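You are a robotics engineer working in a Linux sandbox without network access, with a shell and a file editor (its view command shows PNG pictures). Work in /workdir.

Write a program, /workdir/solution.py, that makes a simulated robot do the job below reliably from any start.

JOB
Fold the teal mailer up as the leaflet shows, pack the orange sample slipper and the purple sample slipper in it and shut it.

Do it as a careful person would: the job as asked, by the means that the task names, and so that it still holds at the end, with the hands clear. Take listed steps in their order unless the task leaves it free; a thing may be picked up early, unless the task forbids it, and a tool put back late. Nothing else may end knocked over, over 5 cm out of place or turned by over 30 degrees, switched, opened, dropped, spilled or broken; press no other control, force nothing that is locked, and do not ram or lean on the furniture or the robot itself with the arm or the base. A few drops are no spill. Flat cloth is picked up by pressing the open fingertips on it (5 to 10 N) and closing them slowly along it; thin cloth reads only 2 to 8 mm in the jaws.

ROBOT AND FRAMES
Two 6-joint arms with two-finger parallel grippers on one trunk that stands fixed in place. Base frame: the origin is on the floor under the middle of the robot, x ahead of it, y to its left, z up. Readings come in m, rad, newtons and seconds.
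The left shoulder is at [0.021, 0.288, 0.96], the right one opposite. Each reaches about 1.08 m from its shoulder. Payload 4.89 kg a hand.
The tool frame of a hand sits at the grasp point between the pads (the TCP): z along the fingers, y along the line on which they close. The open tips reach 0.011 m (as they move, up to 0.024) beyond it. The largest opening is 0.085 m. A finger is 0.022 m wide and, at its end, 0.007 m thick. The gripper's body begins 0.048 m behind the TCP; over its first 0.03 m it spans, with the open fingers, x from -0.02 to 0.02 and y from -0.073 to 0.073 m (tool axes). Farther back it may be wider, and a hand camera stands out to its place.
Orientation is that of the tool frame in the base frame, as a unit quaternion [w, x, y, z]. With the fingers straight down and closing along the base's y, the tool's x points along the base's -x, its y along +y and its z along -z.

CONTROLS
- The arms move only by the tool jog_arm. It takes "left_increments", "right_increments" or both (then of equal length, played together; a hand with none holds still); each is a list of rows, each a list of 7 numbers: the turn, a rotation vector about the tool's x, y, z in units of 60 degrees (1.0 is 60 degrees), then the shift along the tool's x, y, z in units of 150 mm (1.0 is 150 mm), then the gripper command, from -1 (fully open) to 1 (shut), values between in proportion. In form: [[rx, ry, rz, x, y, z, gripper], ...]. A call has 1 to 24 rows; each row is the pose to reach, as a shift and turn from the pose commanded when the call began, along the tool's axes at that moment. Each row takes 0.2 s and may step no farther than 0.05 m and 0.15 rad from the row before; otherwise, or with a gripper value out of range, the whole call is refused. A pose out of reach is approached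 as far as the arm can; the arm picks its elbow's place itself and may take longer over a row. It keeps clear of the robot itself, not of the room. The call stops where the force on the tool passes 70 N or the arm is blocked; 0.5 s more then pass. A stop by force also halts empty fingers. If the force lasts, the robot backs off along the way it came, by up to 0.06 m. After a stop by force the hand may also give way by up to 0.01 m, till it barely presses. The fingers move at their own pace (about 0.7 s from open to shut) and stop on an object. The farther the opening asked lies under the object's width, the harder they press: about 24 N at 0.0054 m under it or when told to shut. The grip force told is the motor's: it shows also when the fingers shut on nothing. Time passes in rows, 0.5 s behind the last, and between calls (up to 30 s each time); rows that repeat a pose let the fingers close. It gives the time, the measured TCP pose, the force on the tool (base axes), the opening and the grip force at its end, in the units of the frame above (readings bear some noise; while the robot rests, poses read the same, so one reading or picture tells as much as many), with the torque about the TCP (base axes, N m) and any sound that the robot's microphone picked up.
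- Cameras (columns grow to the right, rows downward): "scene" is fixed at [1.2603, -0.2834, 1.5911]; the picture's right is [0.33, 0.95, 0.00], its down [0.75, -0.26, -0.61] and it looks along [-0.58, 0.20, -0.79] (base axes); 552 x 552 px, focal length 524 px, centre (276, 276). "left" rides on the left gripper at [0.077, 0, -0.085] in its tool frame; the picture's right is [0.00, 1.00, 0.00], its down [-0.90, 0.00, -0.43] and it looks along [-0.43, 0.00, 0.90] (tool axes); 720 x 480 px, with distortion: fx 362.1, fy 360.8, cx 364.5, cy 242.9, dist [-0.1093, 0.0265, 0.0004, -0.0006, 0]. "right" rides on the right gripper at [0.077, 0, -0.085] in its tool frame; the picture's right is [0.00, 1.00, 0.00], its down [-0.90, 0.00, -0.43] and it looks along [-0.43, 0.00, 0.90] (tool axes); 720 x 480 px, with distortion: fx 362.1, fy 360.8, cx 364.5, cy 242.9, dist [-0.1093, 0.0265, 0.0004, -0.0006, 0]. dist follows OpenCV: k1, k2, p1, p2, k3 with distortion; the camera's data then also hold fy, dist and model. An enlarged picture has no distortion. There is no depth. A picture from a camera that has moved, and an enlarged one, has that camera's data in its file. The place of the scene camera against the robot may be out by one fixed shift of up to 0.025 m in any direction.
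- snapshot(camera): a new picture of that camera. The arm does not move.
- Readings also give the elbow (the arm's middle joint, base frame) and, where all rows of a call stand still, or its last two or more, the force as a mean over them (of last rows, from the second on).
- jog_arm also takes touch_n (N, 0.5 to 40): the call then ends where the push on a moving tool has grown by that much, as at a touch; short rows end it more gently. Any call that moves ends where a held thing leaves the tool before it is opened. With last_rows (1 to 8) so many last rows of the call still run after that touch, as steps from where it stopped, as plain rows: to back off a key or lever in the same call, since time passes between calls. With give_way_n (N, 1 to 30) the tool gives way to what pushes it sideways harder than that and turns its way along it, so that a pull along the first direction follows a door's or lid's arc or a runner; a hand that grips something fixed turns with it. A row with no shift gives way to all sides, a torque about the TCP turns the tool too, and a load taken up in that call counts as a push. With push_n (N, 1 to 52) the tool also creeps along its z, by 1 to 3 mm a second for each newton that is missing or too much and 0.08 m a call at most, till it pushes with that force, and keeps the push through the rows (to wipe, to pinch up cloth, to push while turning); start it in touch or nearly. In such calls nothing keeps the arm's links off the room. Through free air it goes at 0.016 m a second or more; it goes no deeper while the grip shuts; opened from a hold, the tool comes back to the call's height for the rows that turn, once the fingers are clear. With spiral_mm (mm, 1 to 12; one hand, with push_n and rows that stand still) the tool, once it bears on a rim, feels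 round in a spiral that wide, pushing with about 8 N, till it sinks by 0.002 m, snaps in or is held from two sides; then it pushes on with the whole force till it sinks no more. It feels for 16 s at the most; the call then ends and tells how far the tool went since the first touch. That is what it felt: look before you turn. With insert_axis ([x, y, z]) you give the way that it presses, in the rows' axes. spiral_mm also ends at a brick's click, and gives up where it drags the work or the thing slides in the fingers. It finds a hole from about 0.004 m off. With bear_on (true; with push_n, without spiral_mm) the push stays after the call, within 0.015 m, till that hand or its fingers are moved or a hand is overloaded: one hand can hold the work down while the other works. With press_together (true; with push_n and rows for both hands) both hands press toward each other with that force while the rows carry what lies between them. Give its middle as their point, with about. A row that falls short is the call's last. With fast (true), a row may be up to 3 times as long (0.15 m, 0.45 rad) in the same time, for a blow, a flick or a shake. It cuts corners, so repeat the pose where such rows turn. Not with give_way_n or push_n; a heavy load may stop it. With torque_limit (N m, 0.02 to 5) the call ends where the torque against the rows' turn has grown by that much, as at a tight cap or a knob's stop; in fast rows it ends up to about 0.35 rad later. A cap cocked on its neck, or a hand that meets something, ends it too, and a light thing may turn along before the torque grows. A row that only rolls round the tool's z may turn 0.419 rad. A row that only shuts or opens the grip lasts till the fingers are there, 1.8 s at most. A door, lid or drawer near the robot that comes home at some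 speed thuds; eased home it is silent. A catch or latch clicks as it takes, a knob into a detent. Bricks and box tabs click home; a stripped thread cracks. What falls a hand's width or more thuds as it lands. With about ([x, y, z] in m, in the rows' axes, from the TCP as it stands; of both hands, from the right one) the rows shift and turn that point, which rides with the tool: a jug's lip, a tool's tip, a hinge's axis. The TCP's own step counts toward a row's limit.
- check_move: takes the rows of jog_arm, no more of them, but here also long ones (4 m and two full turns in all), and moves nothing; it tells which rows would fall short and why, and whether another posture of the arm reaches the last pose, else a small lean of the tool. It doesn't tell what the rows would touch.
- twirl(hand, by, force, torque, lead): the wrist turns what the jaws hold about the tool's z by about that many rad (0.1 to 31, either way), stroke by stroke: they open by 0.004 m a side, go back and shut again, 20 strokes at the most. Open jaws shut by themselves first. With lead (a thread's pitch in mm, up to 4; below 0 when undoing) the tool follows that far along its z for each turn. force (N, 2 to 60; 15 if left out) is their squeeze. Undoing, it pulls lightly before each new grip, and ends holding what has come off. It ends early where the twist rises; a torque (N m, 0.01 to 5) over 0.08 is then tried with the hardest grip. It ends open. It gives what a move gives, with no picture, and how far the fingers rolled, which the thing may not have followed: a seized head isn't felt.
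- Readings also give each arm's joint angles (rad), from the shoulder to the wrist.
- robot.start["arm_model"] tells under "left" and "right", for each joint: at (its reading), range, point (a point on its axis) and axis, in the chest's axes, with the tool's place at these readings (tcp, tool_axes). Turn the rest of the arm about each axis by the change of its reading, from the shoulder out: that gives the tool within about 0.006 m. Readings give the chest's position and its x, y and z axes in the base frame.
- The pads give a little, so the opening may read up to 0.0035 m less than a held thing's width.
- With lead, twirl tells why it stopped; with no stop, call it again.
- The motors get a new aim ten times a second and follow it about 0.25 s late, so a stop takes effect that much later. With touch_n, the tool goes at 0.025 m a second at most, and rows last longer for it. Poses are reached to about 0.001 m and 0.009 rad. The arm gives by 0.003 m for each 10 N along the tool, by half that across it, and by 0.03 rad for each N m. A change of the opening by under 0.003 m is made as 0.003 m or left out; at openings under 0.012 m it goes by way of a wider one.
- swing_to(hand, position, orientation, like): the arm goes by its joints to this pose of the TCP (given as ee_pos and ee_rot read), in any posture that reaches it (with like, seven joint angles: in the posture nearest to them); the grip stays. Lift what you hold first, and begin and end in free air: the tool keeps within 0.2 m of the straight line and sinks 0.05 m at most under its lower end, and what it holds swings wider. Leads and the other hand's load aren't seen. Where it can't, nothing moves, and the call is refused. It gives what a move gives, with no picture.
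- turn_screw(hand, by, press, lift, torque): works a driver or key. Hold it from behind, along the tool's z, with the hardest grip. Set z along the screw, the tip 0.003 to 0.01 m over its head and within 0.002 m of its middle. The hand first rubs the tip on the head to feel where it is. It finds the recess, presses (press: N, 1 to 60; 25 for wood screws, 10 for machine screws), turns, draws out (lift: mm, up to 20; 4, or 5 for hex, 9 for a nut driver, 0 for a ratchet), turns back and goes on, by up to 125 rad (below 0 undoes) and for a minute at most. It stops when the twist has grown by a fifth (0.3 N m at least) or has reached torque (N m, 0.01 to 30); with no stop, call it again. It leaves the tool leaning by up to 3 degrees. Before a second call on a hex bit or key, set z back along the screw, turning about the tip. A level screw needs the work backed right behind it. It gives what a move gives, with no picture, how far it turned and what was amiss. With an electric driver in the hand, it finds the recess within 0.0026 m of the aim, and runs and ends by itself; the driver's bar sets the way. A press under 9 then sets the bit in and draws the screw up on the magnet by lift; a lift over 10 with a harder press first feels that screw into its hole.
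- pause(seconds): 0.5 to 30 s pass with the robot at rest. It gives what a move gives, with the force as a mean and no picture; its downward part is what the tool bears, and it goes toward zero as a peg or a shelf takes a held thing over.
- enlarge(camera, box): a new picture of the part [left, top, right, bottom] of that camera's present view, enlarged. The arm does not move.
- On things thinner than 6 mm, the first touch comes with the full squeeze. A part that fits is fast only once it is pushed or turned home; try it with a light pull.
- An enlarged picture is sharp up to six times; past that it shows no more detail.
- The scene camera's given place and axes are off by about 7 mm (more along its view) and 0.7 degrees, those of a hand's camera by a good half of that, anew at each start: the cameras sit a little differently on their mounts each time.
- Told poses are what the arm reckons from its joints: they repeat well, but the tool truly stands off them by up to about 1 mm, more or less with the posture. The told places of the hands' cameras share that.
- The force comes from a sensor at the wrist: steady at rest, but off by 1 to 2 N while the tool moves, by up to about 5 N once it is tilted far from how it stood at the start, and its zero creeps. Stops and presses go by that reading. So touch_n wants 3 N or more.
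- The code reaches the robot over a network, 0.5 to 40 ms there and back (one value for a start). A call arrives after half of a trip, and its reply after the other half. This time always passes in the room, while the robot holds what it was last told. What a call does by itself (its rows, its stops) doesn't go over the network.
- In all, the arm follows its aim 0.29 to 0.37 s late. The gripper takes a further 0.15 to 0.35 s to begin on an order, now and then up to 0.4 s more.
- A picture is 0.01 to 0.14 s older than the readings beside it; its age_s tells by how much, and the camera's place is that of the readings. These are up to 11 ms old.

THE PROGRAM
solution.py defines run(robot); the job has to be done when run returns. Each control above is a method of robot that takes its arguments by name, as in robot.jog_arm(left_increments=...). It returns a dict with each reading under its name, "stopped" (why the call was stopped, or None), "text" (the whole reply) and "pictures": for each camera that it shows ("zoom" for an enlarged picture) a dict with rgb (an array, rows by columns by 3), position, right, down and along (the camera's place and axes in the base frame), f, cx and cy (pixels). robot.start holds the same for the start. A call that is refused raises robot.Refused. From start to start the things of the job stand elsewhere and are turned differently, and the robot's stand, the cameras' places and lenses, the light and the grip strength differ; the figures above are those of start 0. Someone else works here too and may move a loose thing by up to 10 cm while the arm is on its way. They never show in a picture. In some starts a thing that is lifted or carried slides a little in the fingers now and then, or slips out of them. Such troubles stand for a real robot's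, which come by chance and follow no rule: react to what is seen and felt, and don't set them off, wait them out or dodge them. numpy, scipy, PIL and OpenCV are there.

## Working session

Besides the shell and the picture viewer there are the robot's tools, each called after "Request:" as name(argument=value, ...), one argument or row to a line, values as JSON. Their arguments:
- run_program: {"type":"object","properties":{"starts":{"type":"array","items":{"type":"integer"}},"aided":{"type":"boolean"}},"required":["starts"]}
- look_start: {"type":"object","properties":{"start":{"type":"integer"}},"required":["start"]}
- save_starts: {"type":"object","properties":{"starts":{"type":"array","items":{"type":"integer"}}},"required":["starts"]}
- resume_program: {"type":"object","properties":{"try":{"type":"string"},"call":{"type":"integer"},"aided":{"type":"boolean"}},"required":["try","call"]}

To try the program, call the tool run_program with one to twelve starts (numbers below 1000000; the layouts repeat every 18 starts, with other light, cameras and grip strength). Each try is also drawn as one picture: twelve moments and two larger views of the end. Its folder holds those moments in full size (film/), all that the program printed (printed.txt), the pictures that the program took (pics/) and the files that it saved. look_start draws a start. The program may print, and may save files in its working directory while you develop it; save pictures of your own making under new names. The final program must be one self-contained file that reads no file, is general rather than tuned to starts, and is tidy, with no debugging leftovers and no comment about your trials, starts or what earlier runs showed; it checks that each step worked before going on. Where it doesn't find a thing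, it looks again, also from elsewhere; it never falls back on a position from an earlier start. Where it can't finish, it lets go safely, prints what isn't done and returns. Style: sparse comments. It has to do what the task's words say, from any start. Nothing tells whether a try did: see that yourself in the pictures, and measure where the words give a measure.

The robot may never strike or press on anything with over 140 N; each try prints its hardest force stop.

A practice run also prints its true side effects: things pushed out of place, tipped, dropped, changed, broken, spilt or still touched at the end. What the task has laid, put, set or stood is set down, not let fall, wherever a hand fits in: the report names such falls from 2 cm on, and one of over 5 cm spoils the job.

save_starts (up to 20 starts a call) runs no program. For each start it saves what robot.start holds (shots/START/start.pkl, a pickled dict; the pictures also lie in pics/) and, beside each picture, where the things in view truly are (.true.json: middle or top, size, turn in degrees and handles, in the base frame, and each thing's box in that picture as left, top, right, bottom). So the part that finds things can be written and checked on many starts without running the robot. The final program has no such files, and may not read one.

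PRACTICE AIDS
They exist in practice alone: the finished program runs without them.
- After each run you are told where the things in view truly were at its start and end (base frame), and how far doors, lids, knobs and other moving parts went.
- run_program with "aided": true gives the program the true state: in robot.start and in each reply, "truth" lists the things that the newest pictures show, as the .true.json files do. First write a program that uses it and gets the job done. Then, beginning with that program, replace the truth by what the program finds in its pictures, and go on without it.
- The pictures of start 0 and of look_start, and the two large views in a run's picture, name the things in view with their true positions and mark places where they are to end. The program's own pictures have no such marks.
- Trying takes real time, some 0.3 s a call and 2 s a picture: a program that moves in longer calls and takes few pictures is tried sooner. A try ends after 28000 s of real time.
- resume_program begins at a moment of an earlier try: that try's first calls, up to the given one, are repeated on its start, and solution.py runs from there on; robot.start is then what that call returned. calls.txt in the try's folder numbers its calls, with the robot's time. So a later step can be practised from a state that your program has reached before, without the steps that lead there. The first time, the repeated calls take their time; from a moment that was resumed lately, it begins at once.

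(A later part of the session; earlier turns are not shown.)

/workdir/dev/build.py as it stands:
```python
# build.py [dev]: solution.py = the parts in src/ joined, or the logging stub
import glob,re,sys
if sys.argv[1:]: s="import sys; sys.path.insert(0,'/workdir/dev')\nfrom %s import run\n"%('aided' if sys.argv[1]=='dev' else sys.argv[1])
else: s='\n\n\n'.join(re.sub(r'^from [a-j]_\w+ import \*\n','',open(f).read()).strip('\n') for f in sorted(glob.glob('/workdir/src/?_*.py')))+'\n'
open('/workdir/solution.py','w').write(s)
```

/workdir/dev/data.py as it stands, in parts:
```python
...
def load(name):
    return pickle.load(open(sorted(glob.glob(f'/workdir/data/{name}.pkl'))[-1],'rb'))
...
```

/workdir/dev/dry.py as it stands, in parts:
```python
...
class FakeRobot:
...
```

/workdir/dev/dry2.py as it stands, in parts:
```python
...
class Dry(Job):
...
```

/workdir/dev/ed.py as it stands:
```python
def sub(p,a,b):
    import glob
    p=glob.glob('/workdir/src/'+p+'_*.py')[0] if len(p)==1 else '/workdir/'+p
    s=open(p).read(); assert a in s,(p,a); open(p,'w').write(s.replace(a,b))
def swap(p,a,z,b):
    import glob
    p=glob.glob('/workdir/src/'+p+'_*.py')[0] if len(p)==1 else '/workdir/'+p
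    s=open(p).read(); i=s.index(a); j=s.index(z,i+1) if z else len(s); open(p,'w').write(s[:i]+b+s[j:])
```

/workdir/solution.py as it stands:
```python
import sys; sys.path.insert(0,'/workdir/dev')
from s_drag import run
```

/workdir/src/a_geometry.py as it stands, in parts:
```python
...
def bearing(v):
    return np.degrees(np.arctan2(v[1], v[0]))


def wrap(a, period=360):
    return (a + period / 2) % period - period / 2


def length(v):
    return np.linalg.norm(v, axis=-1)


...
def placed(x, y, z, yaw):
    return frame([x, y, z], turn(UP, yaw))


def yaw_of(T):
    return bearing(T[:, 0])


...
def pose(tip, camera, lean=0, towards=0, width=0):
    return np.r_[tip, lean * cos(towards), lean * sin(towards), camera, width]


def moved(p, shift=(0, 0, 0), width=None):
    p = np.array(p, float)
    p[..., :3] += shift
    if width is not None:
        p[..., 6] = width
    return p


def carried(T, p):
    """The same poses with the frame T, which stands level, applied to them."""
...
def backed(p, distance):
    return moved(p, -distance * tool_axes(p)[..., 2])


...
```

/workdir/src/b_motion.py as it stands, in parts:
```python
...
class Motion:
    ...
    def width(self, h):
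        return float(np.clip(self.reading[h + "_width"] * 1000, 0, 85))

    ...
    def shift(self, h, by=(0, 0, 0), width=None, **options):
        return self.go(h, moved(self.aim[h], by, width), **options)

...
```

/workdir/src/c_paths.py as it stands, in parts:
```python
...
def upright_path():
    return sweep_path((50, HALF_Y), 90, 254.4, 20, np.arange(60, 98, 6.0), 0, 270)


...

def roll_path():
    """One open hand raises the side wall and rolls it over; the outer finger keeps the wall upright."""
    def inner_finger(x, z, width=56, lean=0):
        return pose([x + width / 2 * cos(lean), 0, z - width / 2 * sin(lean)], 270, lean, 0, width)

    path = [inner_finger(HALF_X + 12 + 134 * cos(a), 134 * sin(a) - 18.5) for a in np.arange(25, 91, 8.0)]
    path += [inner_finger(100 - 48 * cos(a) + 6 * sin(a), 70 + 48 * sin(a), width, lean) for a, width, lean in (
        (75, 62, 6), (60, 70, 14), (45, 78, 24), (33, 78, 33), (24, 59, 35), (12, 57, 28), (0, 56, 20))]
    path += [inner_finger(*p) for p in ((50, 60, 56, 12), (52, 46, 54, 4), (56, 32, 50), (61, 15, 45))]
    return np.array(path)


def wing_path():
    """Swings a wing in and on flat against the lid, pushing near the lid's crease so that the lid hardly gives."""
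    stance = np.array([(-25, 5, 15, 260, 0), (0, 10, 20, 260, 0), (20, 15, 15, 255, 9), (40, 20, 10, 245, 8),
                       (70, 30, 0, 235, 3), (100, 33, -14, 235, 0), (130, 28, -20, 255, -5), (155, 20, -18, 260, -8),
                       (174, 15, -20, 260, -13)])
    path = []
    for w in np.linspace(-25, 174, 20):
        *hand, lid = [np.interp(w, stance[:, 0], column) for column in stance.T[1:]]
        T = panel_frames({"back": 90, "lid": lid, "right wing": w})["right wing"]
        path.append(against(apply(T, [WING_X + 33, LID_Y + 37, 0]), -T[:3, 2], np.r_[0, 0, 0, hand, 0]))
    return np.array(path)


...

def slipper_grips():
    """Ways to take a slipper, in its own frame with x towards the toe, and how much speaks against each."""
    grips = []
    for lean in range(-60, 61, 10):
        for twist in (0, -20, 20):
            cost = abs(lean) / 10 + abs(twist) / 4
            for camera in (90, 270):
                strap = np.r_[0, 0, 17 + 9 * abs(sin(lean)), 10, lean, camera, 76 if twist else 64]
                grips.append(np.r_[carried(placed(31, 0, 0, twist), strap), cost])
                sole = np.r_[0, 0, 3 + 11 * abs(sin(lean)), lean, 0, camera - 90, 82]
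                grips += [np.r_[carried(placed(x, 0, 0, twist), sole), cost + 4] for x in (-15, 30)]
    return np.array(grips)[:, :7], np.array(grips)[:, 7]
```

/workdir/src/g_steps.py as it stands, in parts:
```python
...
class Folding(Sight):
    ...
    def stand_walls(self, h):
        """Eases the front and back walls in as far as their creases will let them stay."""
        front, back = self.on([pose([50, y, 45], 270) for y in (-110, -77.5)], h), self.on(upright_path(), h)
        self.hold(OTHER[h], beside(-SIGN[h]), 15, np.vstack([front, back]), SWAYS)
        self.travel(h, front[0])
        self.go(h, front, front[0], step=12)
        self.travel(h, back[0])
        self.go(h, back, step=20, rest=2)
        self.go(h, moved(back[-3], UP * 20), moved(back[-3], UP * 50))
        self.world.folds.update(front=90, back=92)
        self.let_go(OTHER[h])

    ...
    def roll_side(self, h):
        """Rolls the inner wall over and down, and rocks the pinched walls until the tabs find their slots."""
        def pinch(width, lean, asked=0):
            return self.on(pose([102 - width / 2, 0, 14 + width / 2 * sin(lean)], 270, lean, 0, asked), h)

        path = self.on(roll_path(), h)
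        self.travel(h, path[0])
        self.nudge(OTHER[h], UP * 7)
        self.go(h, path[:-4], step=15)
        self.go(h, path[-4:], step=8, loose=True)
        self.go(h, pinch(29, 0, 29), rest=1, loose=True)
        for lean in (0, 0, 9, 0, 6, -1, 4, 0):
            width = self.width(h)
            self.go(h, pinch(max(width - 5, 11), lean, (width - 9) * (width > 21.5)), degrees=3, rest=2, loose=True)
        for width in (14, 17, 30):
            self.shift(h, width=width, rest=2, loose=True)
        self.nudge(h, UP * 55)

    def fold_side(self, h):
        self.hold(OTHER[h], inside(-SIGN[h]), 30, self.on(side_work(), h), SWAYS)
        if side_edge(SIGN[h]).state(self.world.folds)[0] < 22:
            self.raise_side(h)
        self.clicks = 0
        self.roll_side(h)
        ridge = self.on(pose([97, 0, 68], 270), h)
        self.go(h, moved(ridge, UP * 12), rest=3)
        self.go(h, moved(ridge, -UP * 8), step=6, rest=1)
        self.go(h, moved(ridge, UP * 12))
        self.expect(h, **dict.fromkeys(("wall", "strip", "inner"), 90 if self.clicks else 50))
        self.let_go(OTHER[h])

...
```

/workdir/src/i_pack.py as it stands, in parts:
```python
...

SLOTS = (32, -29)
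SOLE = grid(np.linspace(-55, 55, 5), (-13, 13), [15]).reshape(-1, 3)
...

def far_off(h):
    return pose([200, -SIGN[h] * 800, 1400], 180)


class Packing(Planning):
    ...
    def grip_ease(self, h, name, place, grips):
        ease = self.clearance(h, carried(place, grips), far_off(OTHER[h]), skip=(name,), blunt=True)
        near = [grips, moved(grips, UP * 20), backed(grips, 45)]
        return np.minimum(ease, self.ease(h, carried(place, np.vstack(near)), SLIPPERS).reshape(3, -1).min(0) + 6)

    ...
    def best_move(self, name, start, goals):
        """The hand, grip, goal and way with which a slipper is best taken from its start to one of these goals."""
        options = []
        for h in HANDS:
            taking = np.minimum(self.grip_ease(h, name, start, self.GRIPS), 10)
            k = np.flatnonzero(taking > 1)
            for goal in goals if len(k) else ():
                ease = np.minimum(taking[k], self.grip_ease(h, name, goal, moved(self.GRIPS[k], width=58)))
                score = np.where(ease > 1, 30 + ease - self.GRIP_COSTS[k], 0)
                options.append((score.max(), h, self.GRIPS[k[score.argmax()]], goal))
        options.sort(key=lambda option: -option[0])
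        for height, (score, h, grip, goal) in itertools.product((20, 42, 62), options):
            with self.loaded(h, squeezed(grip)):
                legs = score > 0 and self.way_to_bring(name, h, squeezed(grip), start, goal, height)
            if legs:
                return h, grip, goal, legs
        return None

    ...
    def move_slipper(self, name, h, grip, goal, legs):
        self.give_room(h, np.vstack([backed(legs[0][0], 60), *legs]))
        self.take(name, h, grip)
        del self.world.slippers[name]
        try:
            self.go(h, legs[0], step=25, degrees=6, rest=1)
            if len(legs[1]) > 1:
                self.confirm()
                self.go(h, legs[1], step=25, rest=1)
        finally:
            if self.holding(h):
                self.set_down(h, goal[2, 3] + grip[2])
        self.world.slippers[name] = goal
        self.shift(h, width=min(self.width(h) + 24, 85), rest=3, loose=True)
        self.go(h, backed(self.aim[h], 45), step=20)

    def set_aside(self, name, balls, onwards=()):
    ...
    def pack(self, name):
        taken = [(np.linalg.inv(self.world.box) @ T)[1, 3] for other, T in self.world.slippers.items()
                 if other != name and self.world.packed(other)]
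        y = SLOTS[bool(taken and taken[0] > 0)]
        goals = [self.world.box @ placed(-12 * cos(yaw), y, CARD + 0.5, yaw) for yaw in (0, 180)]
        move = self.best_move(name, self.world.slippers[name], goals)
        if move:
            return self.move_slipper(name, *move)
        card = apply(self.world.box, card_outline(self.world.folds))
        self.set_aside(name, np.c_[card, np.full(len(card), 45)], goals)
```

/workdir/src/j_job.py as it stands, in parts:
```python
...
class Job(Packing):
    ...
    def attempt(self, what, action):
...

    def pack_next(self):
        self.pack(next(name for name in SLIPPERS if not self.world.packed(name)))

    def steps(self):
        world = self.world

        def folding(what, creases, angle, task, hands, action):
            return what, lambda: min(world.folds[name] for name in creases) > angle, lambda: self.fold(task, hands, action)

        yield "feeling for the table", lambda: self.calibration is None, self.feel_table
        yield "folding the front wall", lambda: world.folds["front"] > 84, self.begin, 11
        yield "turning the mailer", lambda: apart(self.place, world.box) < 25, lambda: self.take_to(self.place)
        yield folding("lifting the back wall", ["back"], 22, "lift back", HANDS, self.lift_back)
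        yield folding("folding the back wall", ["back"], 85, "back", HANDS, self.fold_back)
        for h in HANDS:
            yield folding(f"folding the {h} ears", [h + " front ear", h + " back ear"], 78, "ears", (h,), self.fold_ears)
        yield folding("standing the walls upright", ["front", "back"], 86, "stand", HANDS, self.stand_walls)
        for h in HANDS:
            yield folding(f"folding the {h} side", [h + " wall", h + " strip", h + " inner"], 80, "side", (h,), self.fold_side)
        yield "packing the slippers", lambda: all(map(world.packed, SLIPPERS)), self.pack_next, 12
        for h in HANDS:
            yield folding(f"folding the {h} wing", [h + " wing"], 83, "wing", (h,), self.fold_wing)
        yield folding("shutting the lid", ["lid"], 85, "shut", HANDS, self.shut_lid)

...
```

```bash
cd /workdir && for r in 054_start19 054_start23 054_start26 054_start27 054_start28 054_start29 054_start30 051_start20 051_start21 051_start24 051_start28; do echo == $r; grep -E '^take (purple|orange)|TROUBLE pack|TROUBLE.*slipper' runs/$r/log.txt | cut -c1-110; done; cat dev/t10.py; cat dev/t9.py; cat dev/d.sh
```

```text
== 054_start19
take orange right [31.  0. 17. 10.  0. 90. 64.]
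take orange left [-15.   0.   3.   0.   0.   0.  82.]
take orange right [ 31.    0.   20.1   2.6  22.2 110.   76. ]
take purple right [ 31.   0.  17.  10.   0. 270.  64.]
== 054_start23
take orange left [31.  0. 17. 10.  0. 90. 64.]
take orange left [ 31.    0.   20.1   2.6  22.2 110.   76. ]
take purple left [ 31.    0.   23.9  -7.7 -50.4 250.   76. ]
TROUBLE packing the slippers Trouble('the slipper is not in the fingers') pack set_aside move_slipper take tak
TROUBLE packing the slippers Trouble('the purple slipper cannot be reached') pack set_aside
TROUBLE packing the slippers Trouble('the purple slipper cannot be reached') pack set_aside
TROUBLE packing the slippers Trouble('the purple slipper cannot be reached') pack set_aside
TROUBLE packing the slippers Trouble('the purple slipper cannot be reached') pack set_aside
TROUBLE packing the slippers Trouble('the purple slipper cannot be reached') pack set_aside
TROUBLE packing the slippers Trouble('the purple slipper cannot be reached') pack set_aside
TROUBLE packing the slippers Trouble('the purple slipper cannot be reached') pack set_aside
TROUBLE packing the slippers Trouble('the purple slipper cannot be reached') pack set_aside
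TROUBLE packing the slippers Trouble('the purple slipper cannot be reached') pack set_aside
TROUBLE packing the slippers Trouble('the purple slipper cannot be reached') pack set_aside
== 054_start26
take orange left [31.  0. 17. 10.  0. 90. 64.]
take orange left [31.  0. 17. 10.  0. 90. 64.]
take orange right [ 31.    0.   21.5  -0.9  31.6 110.   76. ]
TROUBLE packing the slippers Trouble('a move was stopped (stopped in row 2 (right hand): the held thing left t
take orange right [ 31.    0.   22.8  -4.3  41.  110.   76. ]
take purple right [ 31.   0.  17.  10.   0. 270.  64.]
== 054_start27
take orange left [31.  0. 17. 10.  0. 90. 64.]
TROUBLE folding the front wall Trouble('a move was stopped (stopped in row 3 (left hand): the held thing left 
take orange left [ 31.    0.   20.1   2.6 -22.2 250.   76. ]
take purple left [31.   0.  22.8 10.  40.  90.  64. ]
take purple left [31.  0. 17. 10.  0. 90. 64.]
== 054_start28
take orange left [ 31.    0.   20.1   2.6  22.2 110.   76. ]
take purple right [ 31.   0.  17.  10.   0. 270.  64.]
== 054_start29
take orange left [31.  0. 17. 10.  0. 90. 64.]
take orange right [ 31.    0.   20.1   2.6 -22.2 250.   76. ]
take purple left [31.   0.  18.6 10.  10.  90.  64. ]
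TROUBLE packing the slippers Trouble('a move was stopped (stopped in row 6 (left hand): the held thing left th
take purple left [31.  0. 17. 10.  0. 90. 64.]
== 054_start30
take orange left [31.  0. 17. 10.  0. 90. 64.]
TROUBLE folding the front wall Trouble('the slipper has been moved') clear_away set_aside move_slipper take ta
take orange left [31.  0. 17. 10.  0. 90. 64.]
take orange left [ 31.    0.   20.1   2.6 -22.2 250.   76. ]
TROUBLE packing the slippers Trouble('a move was stopped (stopped in row 5 (left hand): the force on the tool 
take orange left [ 31.    0.   20.1   2.6 -22.2 250.   76. ]
TROUBLE packing the slippers Trouble('a move was stopped (stopped in row 2 (left hand): the held thing left th
take orange left [ 31.    0.   20.1   2.6 -22.2 250.   76. ]
TROUBLE packing the slippers Trouble('a move was stopped (stopped in row 2 (left hand): the held thing left th
take orange left [ 31.    0.   20.1   2.6 -22.2 250.   76. ]
take purple left [ 31.    0.   21.5  -0.9 -31.6  70.   76. ]
take purple left [31.  0. 17. 10.  0. 90. 64.]
== 051_start20
take purple left [29.   0.  22.5  8.  30.  90.  64. ]
take orange left [ 29.   0.  18.   8.   0. 270.  64.]
== 051_start21
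take orange left [29.  0. 18.  8.  0. 90. 64.]
take purple right [ 29.    0.   24.9   8.  -50.  270.   64. ]
TROUBLE packing the slippers Trouble('a move was stopped (stopped in row 3 (right hand): the held thing left t
take orange left [ 29.   0.  18.   8.   0. 270.  64.]
== 051_start24
take orange left [29.  0. 18.  8.  0. 90. 64.]
take purple right [ 48.    0.    8.5  28.2 -10.3 -20.   82. ]
TROUBLE packing the slippers Trouble('a move was stopped (stopped in row 5 (right hand): the held thing left t
take purple right [ 48.    0.   10.1  37.6 -13.7 -20.   82. ]
TROUBLE packing the slippers Trouble('a move was stopped (stopped in row 2 (right hand): the held thing left t
take purple right [48.   0.  10.1 40.   0.   0.  82. ]
take purple right [ 29.    0.   21.1   8.  -20.  270.   64. ]
take orange left [ 29.   0.  18.   8.   0. 270.  64.]
TROUBLE packing the slippers Trouble('a move was stopped (stopped in row 14 (left hand): the held thing left t
take orange left [ 29.   0.  18.   8.   0. 270.  64.]
== 051_start28
take purple right [ 29.    0.   21.1   8.  -20.  270.   64. ]
TROUBLE packing the slippers Trouble('a move was stopped (stopped in row 2 (right hand): the held thing left t
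take purple right [ 29.    0.   21.1   8.  -20.  270.   64. ]
TROUBLE packing the slippers Trouble('a move was stopped (stopped in row 2 (right hand): the held thing left t
take purple right [ 29.    0.   21.1   8.  -20.  270.   64. ]
TROUBLE packing the slippers Trouble('a move was stopped (stopped in row 2 (right hand): the held thing left t
take purple right [ 29.    0.   21.1   0.7  21.5 110.   76. ]
take orange left [ 29.   0.  18.   8.   0. 270.  64.]
# packing only, from the saved states
from top import *
D=pickle.load(open('packstate.pkl','rb')); ims=[]
class P(Dry):
    def move_slipper(s,name,h,grip,goal,legs): s.paths.append(np.vstack(legs)); super().move_slipper(name,h,grip,goal,legs)
for i in [int(a) for a in sys.argv[1:]] or range(18):
    R=FakeRobot(i); R.Refused=KeyError; b=P(R); b.i=i; b.calls=b.t=b.pics=0; b.notes={}; b.moves=[]; b.paths=[]; t=time.time()
    b.world.__dict__.update(D[i][0]); b.aim=D[i][1]
    try:
        for k in range(6):
            if not all(map(b.world.packed,SLIPPERS)): b.pack_next(); b.look()
    except Trouble as e: b.moves.append(repr(e))
    print(i,*b.moves,round(time.time()-t),b.notes or '',flush=True); ims.append(draw(i,b.world,b.paths,0.25))
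while len(ims)%6: ims.append(ims[0]*0)
cv2.imwrite('/workdir/pics/t.png',np.vstack([np.hstack(ims[k:k+6]) for k in range(0,len(ims),6)]))
# state at the start of packing for all layouts -> dev/packstate.pkl, top views
from dry2 import *
import copy
class P(Dry):
    def pack_next(s): raise SystemError
out={}
for i in range(18):
    R=FakeRobot(i); R.Refused=KeyError; b=P(R); b.i=i; b.calls=b.t=b.pics=0; b.notes={}; b.moves=[]; t=time.time()
    try: b.work()
    except SystemError: pass
    print(i,*b.moves,round(time.time()-t),b.notes,flush=True)
    out[i]=(b.world.__dict__,b.aim)
pickle.dump(out,open('packstate.pkl','wb'))
#!/bin/bash
# dry runs on two processors
cd /workdir/dev; export OMP_NUM_THREADS=1 OPENBLAS_NUM_THREADS=1
echo ${@:-$(seq 0 17)} | tr ' ' '\n' | xargs -P2 -I{} sh -c 'python3 dry2.py {} > /tmp/dry{}.txt 2>&1'
for i in ${@:-$(seq 0 17)}; do grep -v '\^\^\|~~\|^    \|^Traceback' /tmp/dry$i.txt | sed 's/File "\/workdir\/[a-z]*\///' | cut -c1-420; done
```

```bash
cd /workdir && cat dev/dry2.py; cat dev/devtools.py; nproc; free -g
```

```text
# kinematic dry run of the whole job: dry2.py [layouts]
from dry import *
from j_job import *
import time,traceback
CORN=pickle.load(open('/workdir/dev/corners.pkl','rb'))
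class Dry(Job):
    def who(s): return '<'.join([f.function for f in inspect.stack(0)[2:12] if f.function not in ('play','go','shift','nudge','<lambda>','step','work','<module>','withdraw_both','look','route')][:2])
    def play(s,paths,step=40,degrees=7.5,rest=0,loose=False,**o):
        rows=s.rows(paths,step,degrees); s.calls+=-(-len(next(iter(rows.values())))//24); s.t+=0.2*(len(next(iter(rows.values())))+rest)+0.5
        for h,r in rows.items():
            spare,roll,b=s.arms[h].solve(r); c,rad=b[...,:3],b[...,3]
            m={'spare':spare.min()-5,'roll':173-np.abs(roll).max(),'room':(s.world.room_distance(c)-rad).min()-12,'arms':gap_between(b,s.arms[OTHER[h]].solve(s.aim[OTHER[h]])[2])-4}
            w=s.who()
            if 'slipper' not in w: m['slipper']=(s.world.slipper_distance(c)-rad).min()+3
            for k,v in m.items():
                if v<0: s.notes[f'{w} {h[0]} {k}']=min(round(v),s.notes.get(f'{w} {h[0]} {k}',0))
            s.aim[h]=r[-1]
    def measured(s,h): return s.aim[h].copy() if hasattr(s,'aim') else super().measured(h)
    def width(s,h): return {0:3,32:35,37:42}.get(s.aim[h][6],s.aim[h][6]) if hasattr(s,'aim') else 85
    def press(s,h,p,force): s.travel(h,moved(p,UP*8)); s.go(h,p)
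    def bite(s,h,touch,normal,force): s.travel(h,moved(touch,normal*7+UP*9)); s.go(h,touch); s.f=force+1; s.n=normal@s.world.box[:3,:3]; return None
    def felt(s,h,zero): return s.n*s.f*1.2+UP*s.f*0.6 if zero is None else UP*30
    def best_hold(s,*a):
        p,r=super().best_hold(*a)
        if r<3: s.notes['HOLD '+s.who()]=round(r)
        return p,r
    def view(s,*a): s.pics+=1
    def masked(s,v): return []
    def look(s,*a): s.withdraw_both(); s.views()
    def find_slipper(s,name,v): return s.world.slippers[name]
    def roll_side(s,h): super().roll_side(h); s.clicks=2
    def confirm(s,*a): pass
    def holding(s,h): return True
    def come_free(s): traceback.print_exc(limit=-4); raise SystemError
    def survey(s,l):
        T=truths(s.i); W=s.world; W.box=true_box(T); W.leaflet=true_leaflet(T['mailer leaflet']); W.corner=CORN[s.i].copy(); W.corner[2,3]=739.5
        W.slippers={c:true_slipper(T[c+' sample slipper']) for c in SLIPPERS}; s.B0=W.box
        s.W=W.corner; W.corner=None; s.play,p=(lambda P,**k:s.aim.update({h:P[h][-1] for h in P})),s.play; s.overview(*l); W.corner=s.W; del s.play; s.round_trip()
    def carry(s,h,grip,stops): s.moves.append(f'C{h[0]}>{stops[-1][0,3]:.0f},{stops[-1][1,3]:.0f},{yaw_of(stops[-1]):.0f}'); super().carry(h,grip,stops)
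    def move_slipper(s,name,h,grip,goal,legs):
        s.moves.append(f'{name[0]}{h[0]}({grip[0]:.0f},{length(grip[3:5]):.0f})>{goal[0,3]:.0f},{goal[1,3]:.0f}^{legs[0][5,2]-s.world.table-grip[2]:.0f}'); super().move_slipper(name,h,grip,goal,legs)
if __name__=='__main__':
  for i in [int(a) for a in sys.argv[1:]] or range(18):
    R=FakeRobot(i); R.Refused=KeyError; b=Dry(R); b.i=i; b.calls=b.t=b.pics=0; b.notes={}; b.moves=[]; t=time.time()
    try: print(*b.work()[:1],end="")
    except SystemError: pass
    except Trouble: traceback.print_exc(limit=-4)
    f=lambda B: f'({B[0,3]:.0f},{B[1,3]:.0f},{yaw_of(B):.0f})'
    print(i,f(b.B0),*[f(getattr(b,k)) for k in ('first_place',) if hasattr(b,k)],*b.moves,f'calls {b.calls} pics {b.pics} t {b.t:.0f} cpu {time.time()-t:.0f}',b.notes,flush=True)
import sys,inspect; sys.path.insert(0,'/workdir/src')
from a_geometry import *
np.set_printoptions(precision=1,suppress=True,linewidth=200)
LOG=None
def log(*a):
    global LOG
    LOG=LOG or open('log.txt','a'); print(*a,file=LOG); LOG.flush()
NAMES={'front wall':('front','F'),'back wall':('back','B'),'lid':('lid','Lid'),'tuck flap':('tuck','Tk')}
for s in ('left','right'):
    for k,v,c in (('front ear','front ear','fe'),('back ear','back ear','be'),('outer wall','wall','O'),('wall top','strip','T'),('inner wall','inner','I'),('lid wing','wing','W')): NAMES[f'{s} {k}']=(f'{s} {v}',s[0]+c)
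def true_box(T):
    A=[];C=[]
    for n,p in (('',(0,0)),(' front wall',(0,-67.6)),(' back wall',(0,67.6)),(' left outer wall',(-100.5,0)),(' right outer wall',(100.5,0))):
        t=T.get('teal mailer'+n)
        if t: A.append(p); C.append(np.array(t['pivot' if n else 'centre'][:2])*1000)
    if not A: return None
    A=np.array(A,float);C=np.array(C); a=A-A.mean(0); c=C-C.mean(0)
    y=T['teal mailer']['yaw'] if 'teal mailer' in T else None
    if len(A)>1:
        y2=np.degrees(np.arctan2((a[:,0]*c[:,1]-a[:,1]*c[:,0]).sum(),(a*c).sum())); y=y2 if y is None else y+np.clip(wrap(y2-y),-0.4,0.4)*(len(A)>2)
    if y is None: return None
    return placed(*(C.mean(0)-turn(UP,y)[:2,:2]@A.mean(0)),739.5,y)
def true_leaflet(t):
    return placed(*(np.array(t['centre'][:2])*1000-96.5*heading(t['yaw']+90)[:2]),739.5,t['yaw'])
def true_slipper(t):
    return placed(*(np.array(t['centre'][:2])*1000),t['centre'][2]*1000-21.5,t['yaw']+90)
class Logged:
    n=0; fresh={}; seen=None
    def note(s,r):
        if s.seen is None: s.seen={}
        s.fresh={t['name']:t for t in r.get('truth',[])}; s.seen.update(s.fresh)
    def angles(s):
        o=' '.join(f"{c}={s.fresh['teal mailer '+k]['now']:.0f}" for k,(v,c) in NAMES.items() if 'teal mailer '+k in s.fresh and abs(s.fresh['teal mailer '+k]['now'])>1.5)
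        m=s.fresh.get('teal mailer')
        if m:
            c=apply(np.linalg.inv(s.world.box),np.array(m['centre'])*1000); dy=wrap(m['yaw']-yaw_of(s.world.box))
            if length(c[:2])>1.2 or abs(dy)>0.9 or m['tilt']: o+=f" | BOX {c} {dy:.1f} tilt {m['tilt']}"
        return o
    def call(s,name,**k):
        r=super().call(name,**k); s.n+=1; s.note(r)
        who=[f.function for f in inspect.stack(0)[1:8] if f.function not in ('play','go','shift','call','run','<module>','attempt','_run_code','_run_module_as_main')][:2]
        o=f"#{s.n} {'<'.join(who)} "
        if name=='jog_arm':
            Bi=np.linalg.inv(s.world.box)
            for h in HANDS:
                f=Bi[:3,:3]@s.force(h)
                if h+'_increments' in k: o+=f"{h[0].upper()}{apply(Bi,s.measured(h)[:3])} f{f} w{s.width(h):.0f} "+(f"g{s.reading[h+'_grasp_force']:.0f} " if s.holding(h) and s.width(h)>25 else '')
                elif length(f)>4: o+=f"({h[0]} f{f.round()}) "
            extra=[l for l in r['text'].split('\n') if not any(l.startswith(p) for p in ("stopped in","stops so far","t:",'left_','right_','chest','left joints allow','right joints allow'))]
            log(o+s.angles(),('STOP '+r['stopped'][:90]) if r['stopped'] else '',*extra)
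        else: log(o+name,k.get('camera',''),s.angles())
        return r
    def truth(s,snap=True):
        if snap: s.call('snapshot',camera='scene')
        W=s.world; B=true_box(s.fresh)
        if B is not None: W.box=B
        for k,(v,c) in NAMES.items():
            if 'teal mailer '+k in s.seen: W.folds[v]=s.seen['teal mailer '+k]['now']
        if 'mailer leaflet' in s.seen: W.leaflet=true_leaflet(s.seen['mailer leaflet'])
        for c in ('orange','purple'):
            if c+' sample slipper' in s.seen: W.slippers[c]=true_slipper(s.seen[c+' sample slipper'])
        log('truth',W.box[:2,3],round(yaw_of(W.box),1))
    def zoom(s,p,half,c='scene'):
        pic=s.robot.start['pictures'].get(c) or s.call('snapshot',camera=c)['pictures'][c]
        d=apply(s.world.box,p)/1000-pic['position']; z=d@pic['along']
        u=pic['cx']+pic['f']*(d@pic['right'])/z; v=pic['cy']+pic['f']*(d@pic['down'])/z; e=half/1000*pic['f']/z
        H,W=pic['rgb'].shape[:2]; u=np.clip(u,e,W-e); v=np.clip(v,e,H-e)
        s.call('enlarge',camera=c,box=[int(u-e),int(v-e),int(u+e),int(v+e)])
2
               total        used        free      shared  buff/cache   available
Mem:               3           0           3           0           0           3
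Swap:              0           0           0
```

```bash
cd /workdir/dev && cp -r ../src src_054 && cat > a.py <<'EOF'
from ed import *
sub('c','np.arange(60, 98, 6.0), 0, 270)','np.linspace(62, 92, 7), 0, 270)')
sub('g','self.world.folds.update(front=90, back=92)','self.world.folds.update(front=90, back=88)')
swap('c','def slipper_grips',None,'''def slipper_grips():
    """Ways to take a slipper, in its own frame with x towards the toe, and how much speaks against each."""
    grips = []
    for lean, camera in itertools.product(range(-50, 51, 5), (90, 270)):
        grips.append([31, 0, 17 + 9 * abs(sin(lean)), 8, lean, camera, 64, abs(lean) / 10])
        grips.append([-15, 0, 3 + 11 * abs(sin(lean)), lean, 0, camera - 90, 82, abs(lean) / 10 + 4])
    return np.array(grips)[:, :7], np.array(grips)[:, 7]
''')
EOF
python3 a.py && cat > t12.py <<'EOF'
from top import *
D=pickle.load(open('packstate.pkl','rb'))
for i in range(18):
    R=FakeRobot(i); R.Refused=KeyError; b=Dry(R); b.i=i; b.world.__dict__.update(D[i][0]); b.aim=D[i][1]
    T=b.world.slippers['purple']; o=f'{i} box({b.world.box[0,3]:.0f},{b.world.box[1,3]:.0f},{yaw_of(b.world.box):.0f}) purple({T[0,3]:.0f},{T[1,3]:.0f})'
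    for h in HANDS:
        d=T[:3,3]-b.arms[h].base; e=b.grip_ease(h,'purple',T,b.GRIPS); o+=f' | {h[0]} d{length(d[:2]):.0f} rel{wrap(yaw_of(T)-bearing(d)):.0f}'
        for kind in (64,82):
            k=(b.GRIPS[:,6]==kind)&(e>3)
            if k.any(): o+=f' {"strap" if kind==64 else "sole"}{np.abs(b.GRIPS[k,4 if kind==64 else 3]).min():.0f}'
    print(o)
EOF
python3 t12.py
```

```text
0 box(471,-99,-100) purple(1005,-209) | l d1135 rel97 | r d968 rel50 strap35 sole15
1 box(494,-189,-80) purple(932,-678) | l d1402 rel-64 | r d909 rel-100 strap0 sole0
2 box(513,3,-90) purple(1052,111) | l d1039 rel136 strap30 | r d1125 rel91
3 box(445,5,-90) purple(1021,41) | l d1033 rel-35 sole35 | r d1066 rel-83 strap50
4 box(498,2,-90) purple(955,184) | l d926 rel96 strap5 | r d1080 rel47
5 box(524,27,-90) purple(1035,71) | l d1036 rel-64 | r d1092 rel-111
6 box(524,12,-90) purple(1091,-156) | l d1181 rel-142 | r d1064 rel175
7 box(519,-70,-100) purple(1013,-65) | l d1069 rel69 | r d1017 rel22 sole25
8 box(502,-53,-90) purple(908,-556) | l d1293 rel96 | r d859 rel56 strap0 sole0
9 box(508,53,-90) purple(1103,227) | l d1061 rel96 strap40 | r d1228 rel54
10 box(508,16,-90) purple(900,-351) | l d1140 rel-44 | r d843 rel-92 strap0 sole0
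11 box(477,-46,-100) purple(952,162) | l d929 rel86 strap5 | r d1065 rel37
12 box(517,13,-90) purple(982,7) | l d1010 rel-97 strap25 | r d1016 rel-146 strap20 sole35
13 box(500,10,-90) purple(1065,185) | l d1032 rel129 strap25 | r d1173 rel85
14 box(493,89,-90) purple(1028,281) | l d978 rel92 strap15 | r d1195 rel48
15 box(486,104,-90) purple(1037,318) | l d982 rel22 sole15 | r d1224 rel-21
16 box(508,-75,-100) purple(947,-30) | l d994 rel107 strap15 | r d969 rel56 sole20
17 box(477,-2,-90) purple(1039,-30) | l d1077 rel108 strap45 | r d1054 rel61
```

```bash
cd /workdir && grep TRIAL runs/055_start13/log.txt runs/055_start4/log.txt | cut -d: -f2-; cat dev/top.py dev/p.sh dev/l.sh
```

```text
TRIAL -35 45 0 8 rel 49 z 20 19 [-1.  1.  5.] [ 2. -4.  8.] way [-87.  23.] went [-69.   2.] turn -25 tilt 0
TRIAL -35 45 90 8 rel -106 z 15 14 [-1.  0.  5.] [-4.  2.  5.] way [ 48. -13.] went [ 36. -10.] turn 0 tilt 0
TRIAL 15 45 0 8 rel 76 z 46 44 [1. 0. 4.] [0. 0. 0.] way [-49.  11.] went [ 2. -1.] turn 0 tilt 0
TRIAL 15 45 90 8 rel -14 z 43 41 [ 2. -0.  4.] [ 0. -1.  0.] way [11. 49.] went [2. 1.] turn 0 tilt 0
TRIAL 40 50 0 8 Trouble('the left hand has no room at its goal')
TRIAL -15 30 0 5 Trouble('a move was stopped (out of reach)')
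TRIAL -50 55 0 12 rel 73 z 21 19 [-2. -0.  9.] [ 5. -2.  8.] way [-48.  14.] went [-40.  10.] turn -1 tilt 0
TRIAL 60 45 0 8 Trouble('the left hand has no room at its goal')
TRIAL -35 45 0 8 rel 82 z 19 19 [-2. -0.  6.] [-0.  0.  0.] way [-86.  26.] went [-12.   4.] turn -2 tilt 0
TRIAL -35 45 90 8 rel -96 z 15 14 [-1.  0.  5.] [-3.  2.  6.] way [ 48. -15.] went [ 35. -10.] turn 1 tilt 0
TRIAL 15 45 0 8 rel 86 z 46 44 [1. 1. 4.] [-0. -0.  0.] way [-49.  12.] went [ 1. -1.] turn 0 tilt 0
TRIAL 15 45 90 8 rel -4 z 43 41 [2. 0. 3.] [ 0.  0. -0.] way [12. 49.] went [2. 1.] turn 0 tilt 0
TRIAL 40 50 0 8 rel 178 z 38 37 [-0.  1.  4.] [-1.  2.  5.] way [-11. -49.] went [-11. -43.] turn -3 tilt 0
TRIAL -15 30 0 5 rel -95 z 17 16 [-1. -2.  4.] [-1. -1.  6.] way [ 47. -16.] went [16. -6.] turn 1 tilt 0
TRIAL -50 55 0 12 rel 82 z 21 19 [-4.  1.  8.] [-1.  0. -0.] way [-47.  17.] went [-18.   5.] turn -2 tilt 0
TRIAL 60 45 0 8 rel -90 z 25 24 [-2. -1.  6.] [-0. -0.  0.] way [ 49. -12.] went [ 6. -3.] turn -3 tilt 0
from dry2 import *
def draw(i,W,paths=(),S=0.33):
    im=np.full((int(1000*S),int(1300*S),3),255,np.uint8)
    px=lambda p:np.c_[(650-np.atleast_2d(p)[:,1])*S,(1200-np.atleast_2d(p)[:,0])*S].astype(np.int32)
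    cv2.fillPoly(im,[px(apply(W.corner,[[0,0,0],[1500,0,0],[1500,770,0],[0,770,0]]))],(225,235,240))
    cv2.polylines(im,[px(apply(W.leaflet,[[-210,0,0],[210,0,0],[210,140,0],[-210,140,0]]))],1,(0,0,0))
    for n,T in panel_frames(W.folds).items(): cv2.polylines(im,[px(apply(W.box@T,np.c_[PANELS[n][3],np.zeros(len(PANELS[n][3]))]))],1,(130,130,0))
    for n,T in W.slippers.items(): cv2.fillPoly(im,[px(apply(T,[[-69,-22,0],[40,-27,0],[69,0,0],[40,27,0],[-69,22,0]]))],(0,140,255) if n=='orange' else (160,0,130))
    for n,t in truths(i).items():
        if not any(k in n for k in ('mailer','slipper')) and 'size' in t and max(t['size'])<0.4:
            c=np.array(t.get('centre',t.get('top')))*1000; cv2.circle(im,tuple(px(c)[0].tolist()),int(max(t['size'][:2])*500*S),(150,150,255),1)
    for y in (420,-420): cv2.circle(im,tuple(px([60,y])[0].tolist()),int(880*S),(200,200,200),1)
    for p in paths: cv2.polylines(im,[px(p)],0,(0,0,255))
    cv2.putText(im,str(i),(5,20),0,0.6,(0,0,0),2); return cv2.copyMakeBorder(im,0,2,0,2,0)
if __name__=='__main__':
    D=pickle.load(open('packstate.pkl','rb')); ims=[]
    for i in [int(a) for a in sys.argv[1:]]:
        W=World(); W.__dict__.update(D[i][0]); ims.append(draw(i,W))
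    cv2.imwrite('/workdir/pics/t.png',np.vstack([np.hstack(ims[k:k+3]) for k in range(0,len(ims),3)]))
#!/bin/bash
/workdir/dev/l.sh $1 $2 $3 $4 'view<|^truth|bite|withdraw|^take[0-9]|come_free|travel' | sed -E 's/ (F|B|Lid|Tk|[lr](fe|be|O|T|I|W))[:=][-0-9/]+//g; s/sample slipper//; s/; the c.*//; s/STOP stopped in row [0-9]+ \(\w+ hand\): (the force on the tool)?/STOP/' | cut -c1-150
#!/bin/bash
# l.sh RUN START [from call] [to call] [exclude regex]: a run's log; angles are shown only where they changed
python3 - "$@" <<'P'
import sys,glob,re
a=sys.argv[1:]+['']*5
f=sorted(glob.glob(f'/workdir/runs/{int(a[0]):03d}_start{a[1]}')+glob.glob(f'/workdir/runs/{int(a[0]):03d}_start{a[1]}_*'))[-1]+'/log.txt'
lo,hi=int(a[2] or 0),int(a[3] or 9999); ex=a[4] or 'travel<|view<|^truth'
last={}; box=''; n=0
for l in open(f):
    l=re.sub(r' +',' ',l.rstrip()).replace('[ ','[').replace('. ',' ').replace('.]',']').replace(' ]',']').replace('<_run_code','').replace('<logged','').replace('<<lambda>','')
    m=re.match(r'#(\d+)',l)
    if m: n=int(m.group(1))
    if not lo<=n<=hi or re.search(ex,l) and 'STOP' not in l and 'reach' not in l or re.match(r' (File|~|\^)',l): continue
    def sub(m):
        k,v=m.group(1),int(m.group(2))
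        if k in last and abs(last[k]-v)<2: return ''
        last[k]=v; return m.group(0)
    l=re.sub(r' (F|B|Lid|Tk|[lr](?:fe|be|O|T|I|W))=(-?\d+)',sub,l)
    l=re.sub(r'^(#\d+ \w+)<\w+',r'\1',l)
    m=re.search(r' \| BOX.*?tilt \S+',l)
    if m:
        if m.group(0)==box: l=l.replace(box,'')
        box=m.group(0)
    print(l[:400].replace(' tilt 0',''))
P
```

```bash
cd /workdir && grep -n -B9 -A3 'TROUBLE folding the front' runs/054_start27/log.txt | cut -c1-220; grep -n -A12 'class SlipperFit' src/e_fit.py; grep -n -B1 -A22 'def slipper_' src/d_views.py src/e_fit.py | cut -c1-170 | head -70
```

```text
47-   MOVED orange sample slipper [459. 147. 782. -42.] -> [401. 409. 784. -45.] tilt 3
48-#37 move_slipper<set_aside L[  4.9 470.   36.5] f[ 0.1  0.3 -0.6] w35 g11  
49-bring true grip [33.8  3.  14.8 92.3] 3
50-   MOVED orange sample slipper [401. 409. 784. -45.] -> [400. 409. 764. -45.] tilt 3
51-#38 set_down<set_down L[  4.2 469.8  16.7] f[ 0.4  0.8 -0.5] w35 g10  
52-   MOVED orange sample slipper [400. 409. 764. -45.] -> [401. 412. 775. -48.] tilt 13
53-#39 move_slipper<set_aside L[  3.6 471.4  20.1] f[-3.6  4.4  9.6] w62 g10  
54-   MOVED orange sample slipper [401. 412. 775. -48.] -> [410. 416. 761. -48.] tilt 0
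55-#40 move_slipper<set_aside L[ 11.5 468.1  53.3] f[ 0.1  0.7 -0.4] w58  STOP stopped in row 3 (left hand): the held thing left the tool; the commanded pose is now the 
56:TROUBLE folding the front wall Trouble('a move was stopped (stopped in row 3 (left hand): the held thing left the tool; the commanded pose is now the measured one)') clear_away set_aside move_slipper go play
57-#41 come_free L[ 11.3 468.3  53.7] f[ 0.3  0.3 -0.3] w80  
58-#42 come_free<step L[ 14.9 467.5  82.1] f[ 1.1  0.5 -0.5] w80  
59-#43 travel<withdraw L[  4.4 207.9 370.3] f[1.  0.1 0.2] w83  
211:class SlipperFit:
212-    """Matches a slipper's outline to the patches of its colour. What is teal may hide it."""
213-
214-    RIM = ((-69, 5), (-65, 14), (-55, 21), (-40, 23), (28, 27), (50, 24), (60, 19), (66, 12), (69, 3))
215-    SOLE = np.array([(k * x, k * y * side, z) for x, y in RIM for side in (-1, 1) for k, z in ((0.96, 1), (1, 14))])
216-    STRAP = np.array([(x, half * cos(a), 14 + rise * sin(a)) for x, half, rise in ((-8, 24, 0), (8, 26, 27), (54, 22, 10))
217-                      for a in range(0, 181, 20)])
218-
219-    def __init__(self, views, name, near):
220-        self.views, self.name = views, name
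221-        colour, open_ = [view.layers[name] for view in views], [1 - view.layers["teal"] * 0.9 for view in views]
222-        self.colour, self.area, self.gain = (Silhouettes(views, gains, near, 1) for gains in (
223-            colour, open_, [c - o / 2 for c, o in zip(colour, open_)]))
```

```bash
cd /workdir/dev && cat > a.py <<'EOF'
from ed import *
swap('c','def slipper_grips',None,'''def slipper_grips():
    """Ways to take a slipper, in its own frame with x towards the toe, and how much speaks against each.
    Only a grip along the strap fits into the mailer. One across the sole turns the slipper square by itself."""
    grips = []
    for lean, camera in itertools.product((-56, -48, *range(-40, 41, 5), 48, 56), (0, 180)):
        grips.append([31, 0, 17 + 9 * abs(sin(lean)), 8, lean, camera + 90, 64, abs(lean) / 10])
        sole = np.r_[0, 0, 3 + 11 * abs(sin(lean)), lean, 0, camera, 82]
        for (x, cost), twist in itertools.product(((-20, 4), (-42, 5), (25, 6)), (0, -18, 18)):
            if lean % 10 != 5:
                grips.append([*carried(placed(x, 0, 0, twist), sole), cost + abs(lean) / 10 + abs(twist) / 4])
    return np.array(grips)[:, :7], np.array(grips)[:, 7]
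''')
sub('i','SLOTS = (32, -29)','SLOTS = ((16, 32), (12, -29))')
sub('i','''def far_off(h):''','''def released(grip):
    return moved(grip, width=grip[..., 6] - 12)


def far_off(h):''')
sub('i','moved(self.GRIPS[k], width=58)','released(self.GRIPS[k])')
sub('i','''        self.shift(h, width=min(self.width(h) + 24, 85), rest=3, loose=True)
        self.go(h, backed(self.aim[h], 45), step=20)
''','''        self.shift(h, width=self.width(h) + 10, rest=3, loose=True)
        self.shift(h, UP * 6, released(grip)[6], rest=2, loose=True)
        self.go(h, backed(self.aim[h], 45), step=20, loose=True)
''')
sub('i','''        y = SLOTS[bool(taken and taken[0] > 0)]
        goals = [self.world.box @ placed(-12 * cos(yaw), y''','''        x, y = SLOTS[bool(taken and taken[0] > 0)]
        goals = [self.world.box @ placed(-x * cos(yaw), y''')
EOF
python3 a.py && time python3 t10.py
```

```text
0 or(31,26)>506,-89^20 pr(-20,20)>825,-211^20 pr(31,8)>441,-106^20 2 
1 or(31,8)>692,-197^20 or(31,22)>529,-199^20 pr(31,8)>464,-182^20 24 
2 ol(31,26)>545,19^20 pl(31,36)>808,159^20 pl(31,8)>484,-9^20 1 
3 ol(31,36)>477,21^20 pr(31,49)>805,130^20 pl(31,8)>416,-7^20 2 
4 ol(31,22)>530,18^20 pl(31,9)>469,-10^20 1 
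5 ol(31,26)>556,43^20 pl(-20,48)>775,75^20 pl(31,8)>495,39^20 3 {'take<move_slipper l spare': -2}
6 ol(31,26)>556,28^20 pr(25,40)>824,-198^20 pr(31,8)>495,0^20 2 
7 or(31,26)>554,-60^20 pr(-20,20)>796,-122^20 pr(31,13)>489,-77^20 3 
8 ol(31,8)>666,184^42 ol(31,26)>534,-69^42 pr(31,8)>473,-41^20 10 {'move_slipper<move_slipper l spare': -2}
9 ol(31,26)>540,69^20 pl(31,41)>854,332^20 pl(31,8)>479,65^20 1 
10 ol(31,22)>540,32^20 pr(31,8)>479,28^62 1 
11 ol(31,26)>511,-35^20 pl(31,9)>450,-29^20 1 
12 ol(31,22)>549,29^20 pl(31,22)>488,25^20 1 {'take<move_slipper l spare': -1}
13 ol(31,26)>532,-6^20 pl(31,26)>827,203^20 pl(31,8)>471,22^20 2 
14 ol(31,26)>525,105^20 pl(31,17)>464,77^20 1 
15 ol(31,26)>518,120^20 pl(-20,20)>853,323^20 pl(31,8)>457,92^20 1 
16 or(31,26)>542,-65^20 pl(31,17)>477,-82^20 1 
17 ol(31,26)>509,14^20 pl(31,49)>777,-92^20 pr(31,8)>448,-14^20 2 
real	0m59.406s
user	0m58.450s
sys	0m0.927s
```

```bash
cd /workdir && python3 dev/sides.py 54 34 | cut -c1-200 | head -60; grep -E 'LOOK' runs/054_start34/log.txt | tail -7 | cut -c1-260
```

```text
LOOK17  0.96/716 F:92 B:93 lfe:89 lbe:92 rfe:90 rbe:89 rI:5/-0
left211|x78 z62 w57 f-1 T73 I13 F90 B82|x83 w46 f0 T71 I77 F90 B83|x87 w29 f-1 T71 I88|x91 w22 f-3 T71 I96|x94 w15 f-3 T70 I104|x95 w14 f6 T68 I112|x97 w9 f-4 T68 I112|x96 w12 f2 T66 I114|x97 w9 f-4 T
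LOOK19  0.90/746 F:90 B:85 Lid:-3 lfe:89 lbe:92/88 lO:51 lT:55/39 lI:53/68 lW:6 rfe:89 rbe:89/87 rI:5/-0
left264|x79 z63 w61 f-2,4 T47 I60 F89 B87|x83 z26 w72 f-1,11 T65 I76 F89 B87|x87 z26 w72 f-1,9 T65 I79 F89 B87|x74 z29 w72 f-22,24 T65 I71 F89 B87 b5 STOP|x73 z26 w72 f-14,25 h0,0 T89 I64 F89 B87 b5|x
LOOK21  0.94/687 F:91 B:87 lfe:89 lbe:93/89 lO:52 lT:68/54 lI:51/65 lW:6 rfe:89 rbe:89 rI:5/-0
left298|x80 z60 w62 f-1 T69 I55 F89 B87|x83 z25 w72 f-1,17 T74 I68 F89 B87|x86 z25 w72 f3,15 T76 I68 F89 B87|x72 z25 w72 f-19,28 T95 I63 F89 B87 b6|x72 z25 w72 f-14,27 T95 I63 F89 B87 b6|x69 z29 w72 f
LOOK23  0.94/689 F:90 B:87 lfe:90/87 lbe:93 lO:52 lT:67/54 lI:52/65 lW:6 rfe:89 rbe:88 rI:4/-0
left331|x79 z60 w61 f-1,4 T69 I55 F88 B87|x84 z26 w72 f0,18 T79 I63 F88 B86|x86 z26 w72 f4,16 T77 I65 F88 B86|x72 z24 w72 f-14,26 T95 I65 F88 B86|x72 z24 w72 f-13,26 T95 I65 F88 B86|x68 z29 w72 f0,22 
LOOK25  0.96/694 F:90 B:87 lfe:90/87 lbe:93/85 lO:49 lT:67/52 lI:53/68 lW:6 rfe:89 rbe:88 rI:4/-0
left364|x79 z61 w62 f-2,5 T67 I55 F88 B87|x83 z26 w72 f-0,18 T76 I64 F88 B87|x86 z25 w72 f2,15 T75 I68 F88 B87|x71 z25 w72 f-16,26 T94 I64 F88 B87 b5|x71 z25 w72 f-13,25 T94 I64 F88 B87 b5|x68 z30 w72
LOOK15 (482,-90,740.2,-100) err [1.  0.3] -0.0 sup 0.92/717 F:85 B:79 lfe:88 lbe:91 rfe:90 rbe:88 rI:4/-0
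LOOK17 (482,-90,740.2,-100) err [0.6 0.5] -0.1 sup 0.96/716 F:92 B:93 lfe:89 lbe:92 rfe:90 rbe:89 rI:5/-0
LOOK19 (481,-91,740.2,-100) err [0.8 0.9] 0.1 sup 0.90/746 F:90 B:85 Lid:-3 lfe:89 lbe:92/88 lO:51 lT:55/39 lI:53/68 lW:6 rfe:89 rbe:89/87 rI:5/-0
LOOK21 (481,-96,740.2,-100) err [1.  0.5] 0.1 sup 0.94/687 F:91 B:87 lfe:89 lbe:93/89 lO:52 lT:68/54 lI:51/65 lW:6 rfe:89 rbe:89 rI:5/-0
LOOK23 (480,-102,740.2,-101) err [1.1 0.4] -0.0 sup 0.94/689 F:90 B:87 lfe:90/87 lbe:93 lO:52 lT:67/54 lI:52/65 lW:6 rfe:89 rbe:88 rI:4/-0
LOOK25 (481,-103,740.2,-101) err [1.  0.5] -0.2 sup 0.96/694 F:90 B:87 lfe:90/87 lbe:93/85 lO:49 lT:67/52 lI:53/68 lW:6 rfe:89 rbe:88 rI:4/-0
LOOK27 (480,-108,740.2,-102) err [ 0.7 -0.1] 0.1 sup 0.96/662 F:90 B:87 lfe:90/87 lbe:93/87 lO:51 lT:68/55 lI:51/64 lW:6 rfe:89 rbe:87 rI:5/-0/workdir/dev/sides.py:7: SyntaxWarning: invalid escape sequence '\w'
  if re.match('STEP folding the \w+ side',l): print(o+'\n'*bool(o)+re.sub(r'\(.*sup','',look.strip())[:170]); o=l.split()[3]+l.split()[-1]
```

```bash
cd /workdir/dev && cat > a.py <<'EOF'
from ed import *
swap('c','def roll_path','def wing_path','''def roll_path(curled=False):
    """One open hand raises the side wall and rolls it over; the outer finger keeps the wall upright."""
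    def inner_finger(x, z, width=56, lean=0):
        return pose([x + width / 2 * cos(lean), 0, z - width / 2 * sin(lean)], 270, lean, 0, width)

    def arc(*stops):
        return [inner_finger(100 - 48 * cos(a) + 6 * sin(a), 70 + 48 * sin(a), *hand) for a, *hand in stops]

    if curled:
        path = [inner_finger(105, 77, 85, 35), inner_finger(48, 102, 85, 35)]
    else:
        path = [inner_finger(HALF_X + 12 + 134 * cos(a), 134 * sin(a) - 18.5) for a in np.arange(25, 91, 8.0)]
        path += arc((75, 62, 6), (60, 70, 14), (45, 78, 24), (33, 78, 33))
    path += arc((24, 59, 35), (12, 57, 28), (0, 56, 20))
    path += [inner_finger(*p) for p in ((50, 60, 56, 12), (52, 46, 54, 4), (56, 32, 50), (61, 15, 45))]
    return np.array(path)


''')
sub('g','''        path = self.on(roll_path(), h)
''','''        path = self.on(roll_path(self.world.folds[h + " strip"] + self.world.folds[h + " inner"] > 70), h)
''')
sub('j','''    def pack_next(self):''','''    def fold_side(self, h):
        folds = self.world.folds
        if min(folds["front"], folds["back"]) < 86 and folds[OTHER[h] + " wall"] < 10:
            self.attempt("standing the walls upright", lambda: self.stand_walls(h))
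        super().fold_side(h)

    def pack_next(self):''')
sub('j','["front", "back"], 86,','["front", "back"], 85,')
EOF
python3 a.py && python3 build.py dev && time ./d.sh 5 6 3 17
```

```text
5 (745,20,-24) (745,20,-24) ol(31,8)>384,26^20 Cl>524,27,-90 ol(31,22)>556,43^20 pl(-20,48)>775,75^20 pl(31,8)>495,39^20 calls 302 pics 70 t 623 cpu 11 {'take<move_slipper l spare': -2}
6 (746,-161,-43) (716,-161,-43) ol(31,8)>628,317^20 Cr>524,12,-90 ol(31,22)>556,28^20 pr(25,40)>824,-198^20 pr(31,8)>495,0^20 calls 310 pics 73 t 649 cpu 12 {}
3 (785,5,67) (695,-55,67) ol(31,17)>295,280^20 Cr>445,5,-90 ol(31,36)>477,21^20 pr(31,49)>805,130^20 pl(31,8)>416,-7^20 calls 305 pics 73 t 648 cpu 12 {}
17 (801,-6,41) (741,-6,41) ol(31,8)>387,298^20 Cr>477,-2,-90 ol(31,22)>509,14^20 pl(31,49)>777,-92^20 pr(31,8)>448,-14^20 calls 311 pics 73 t 663 cpu 11 {}
real	0m24.266s
user	0m46.002s
sys	0m1.362s
```

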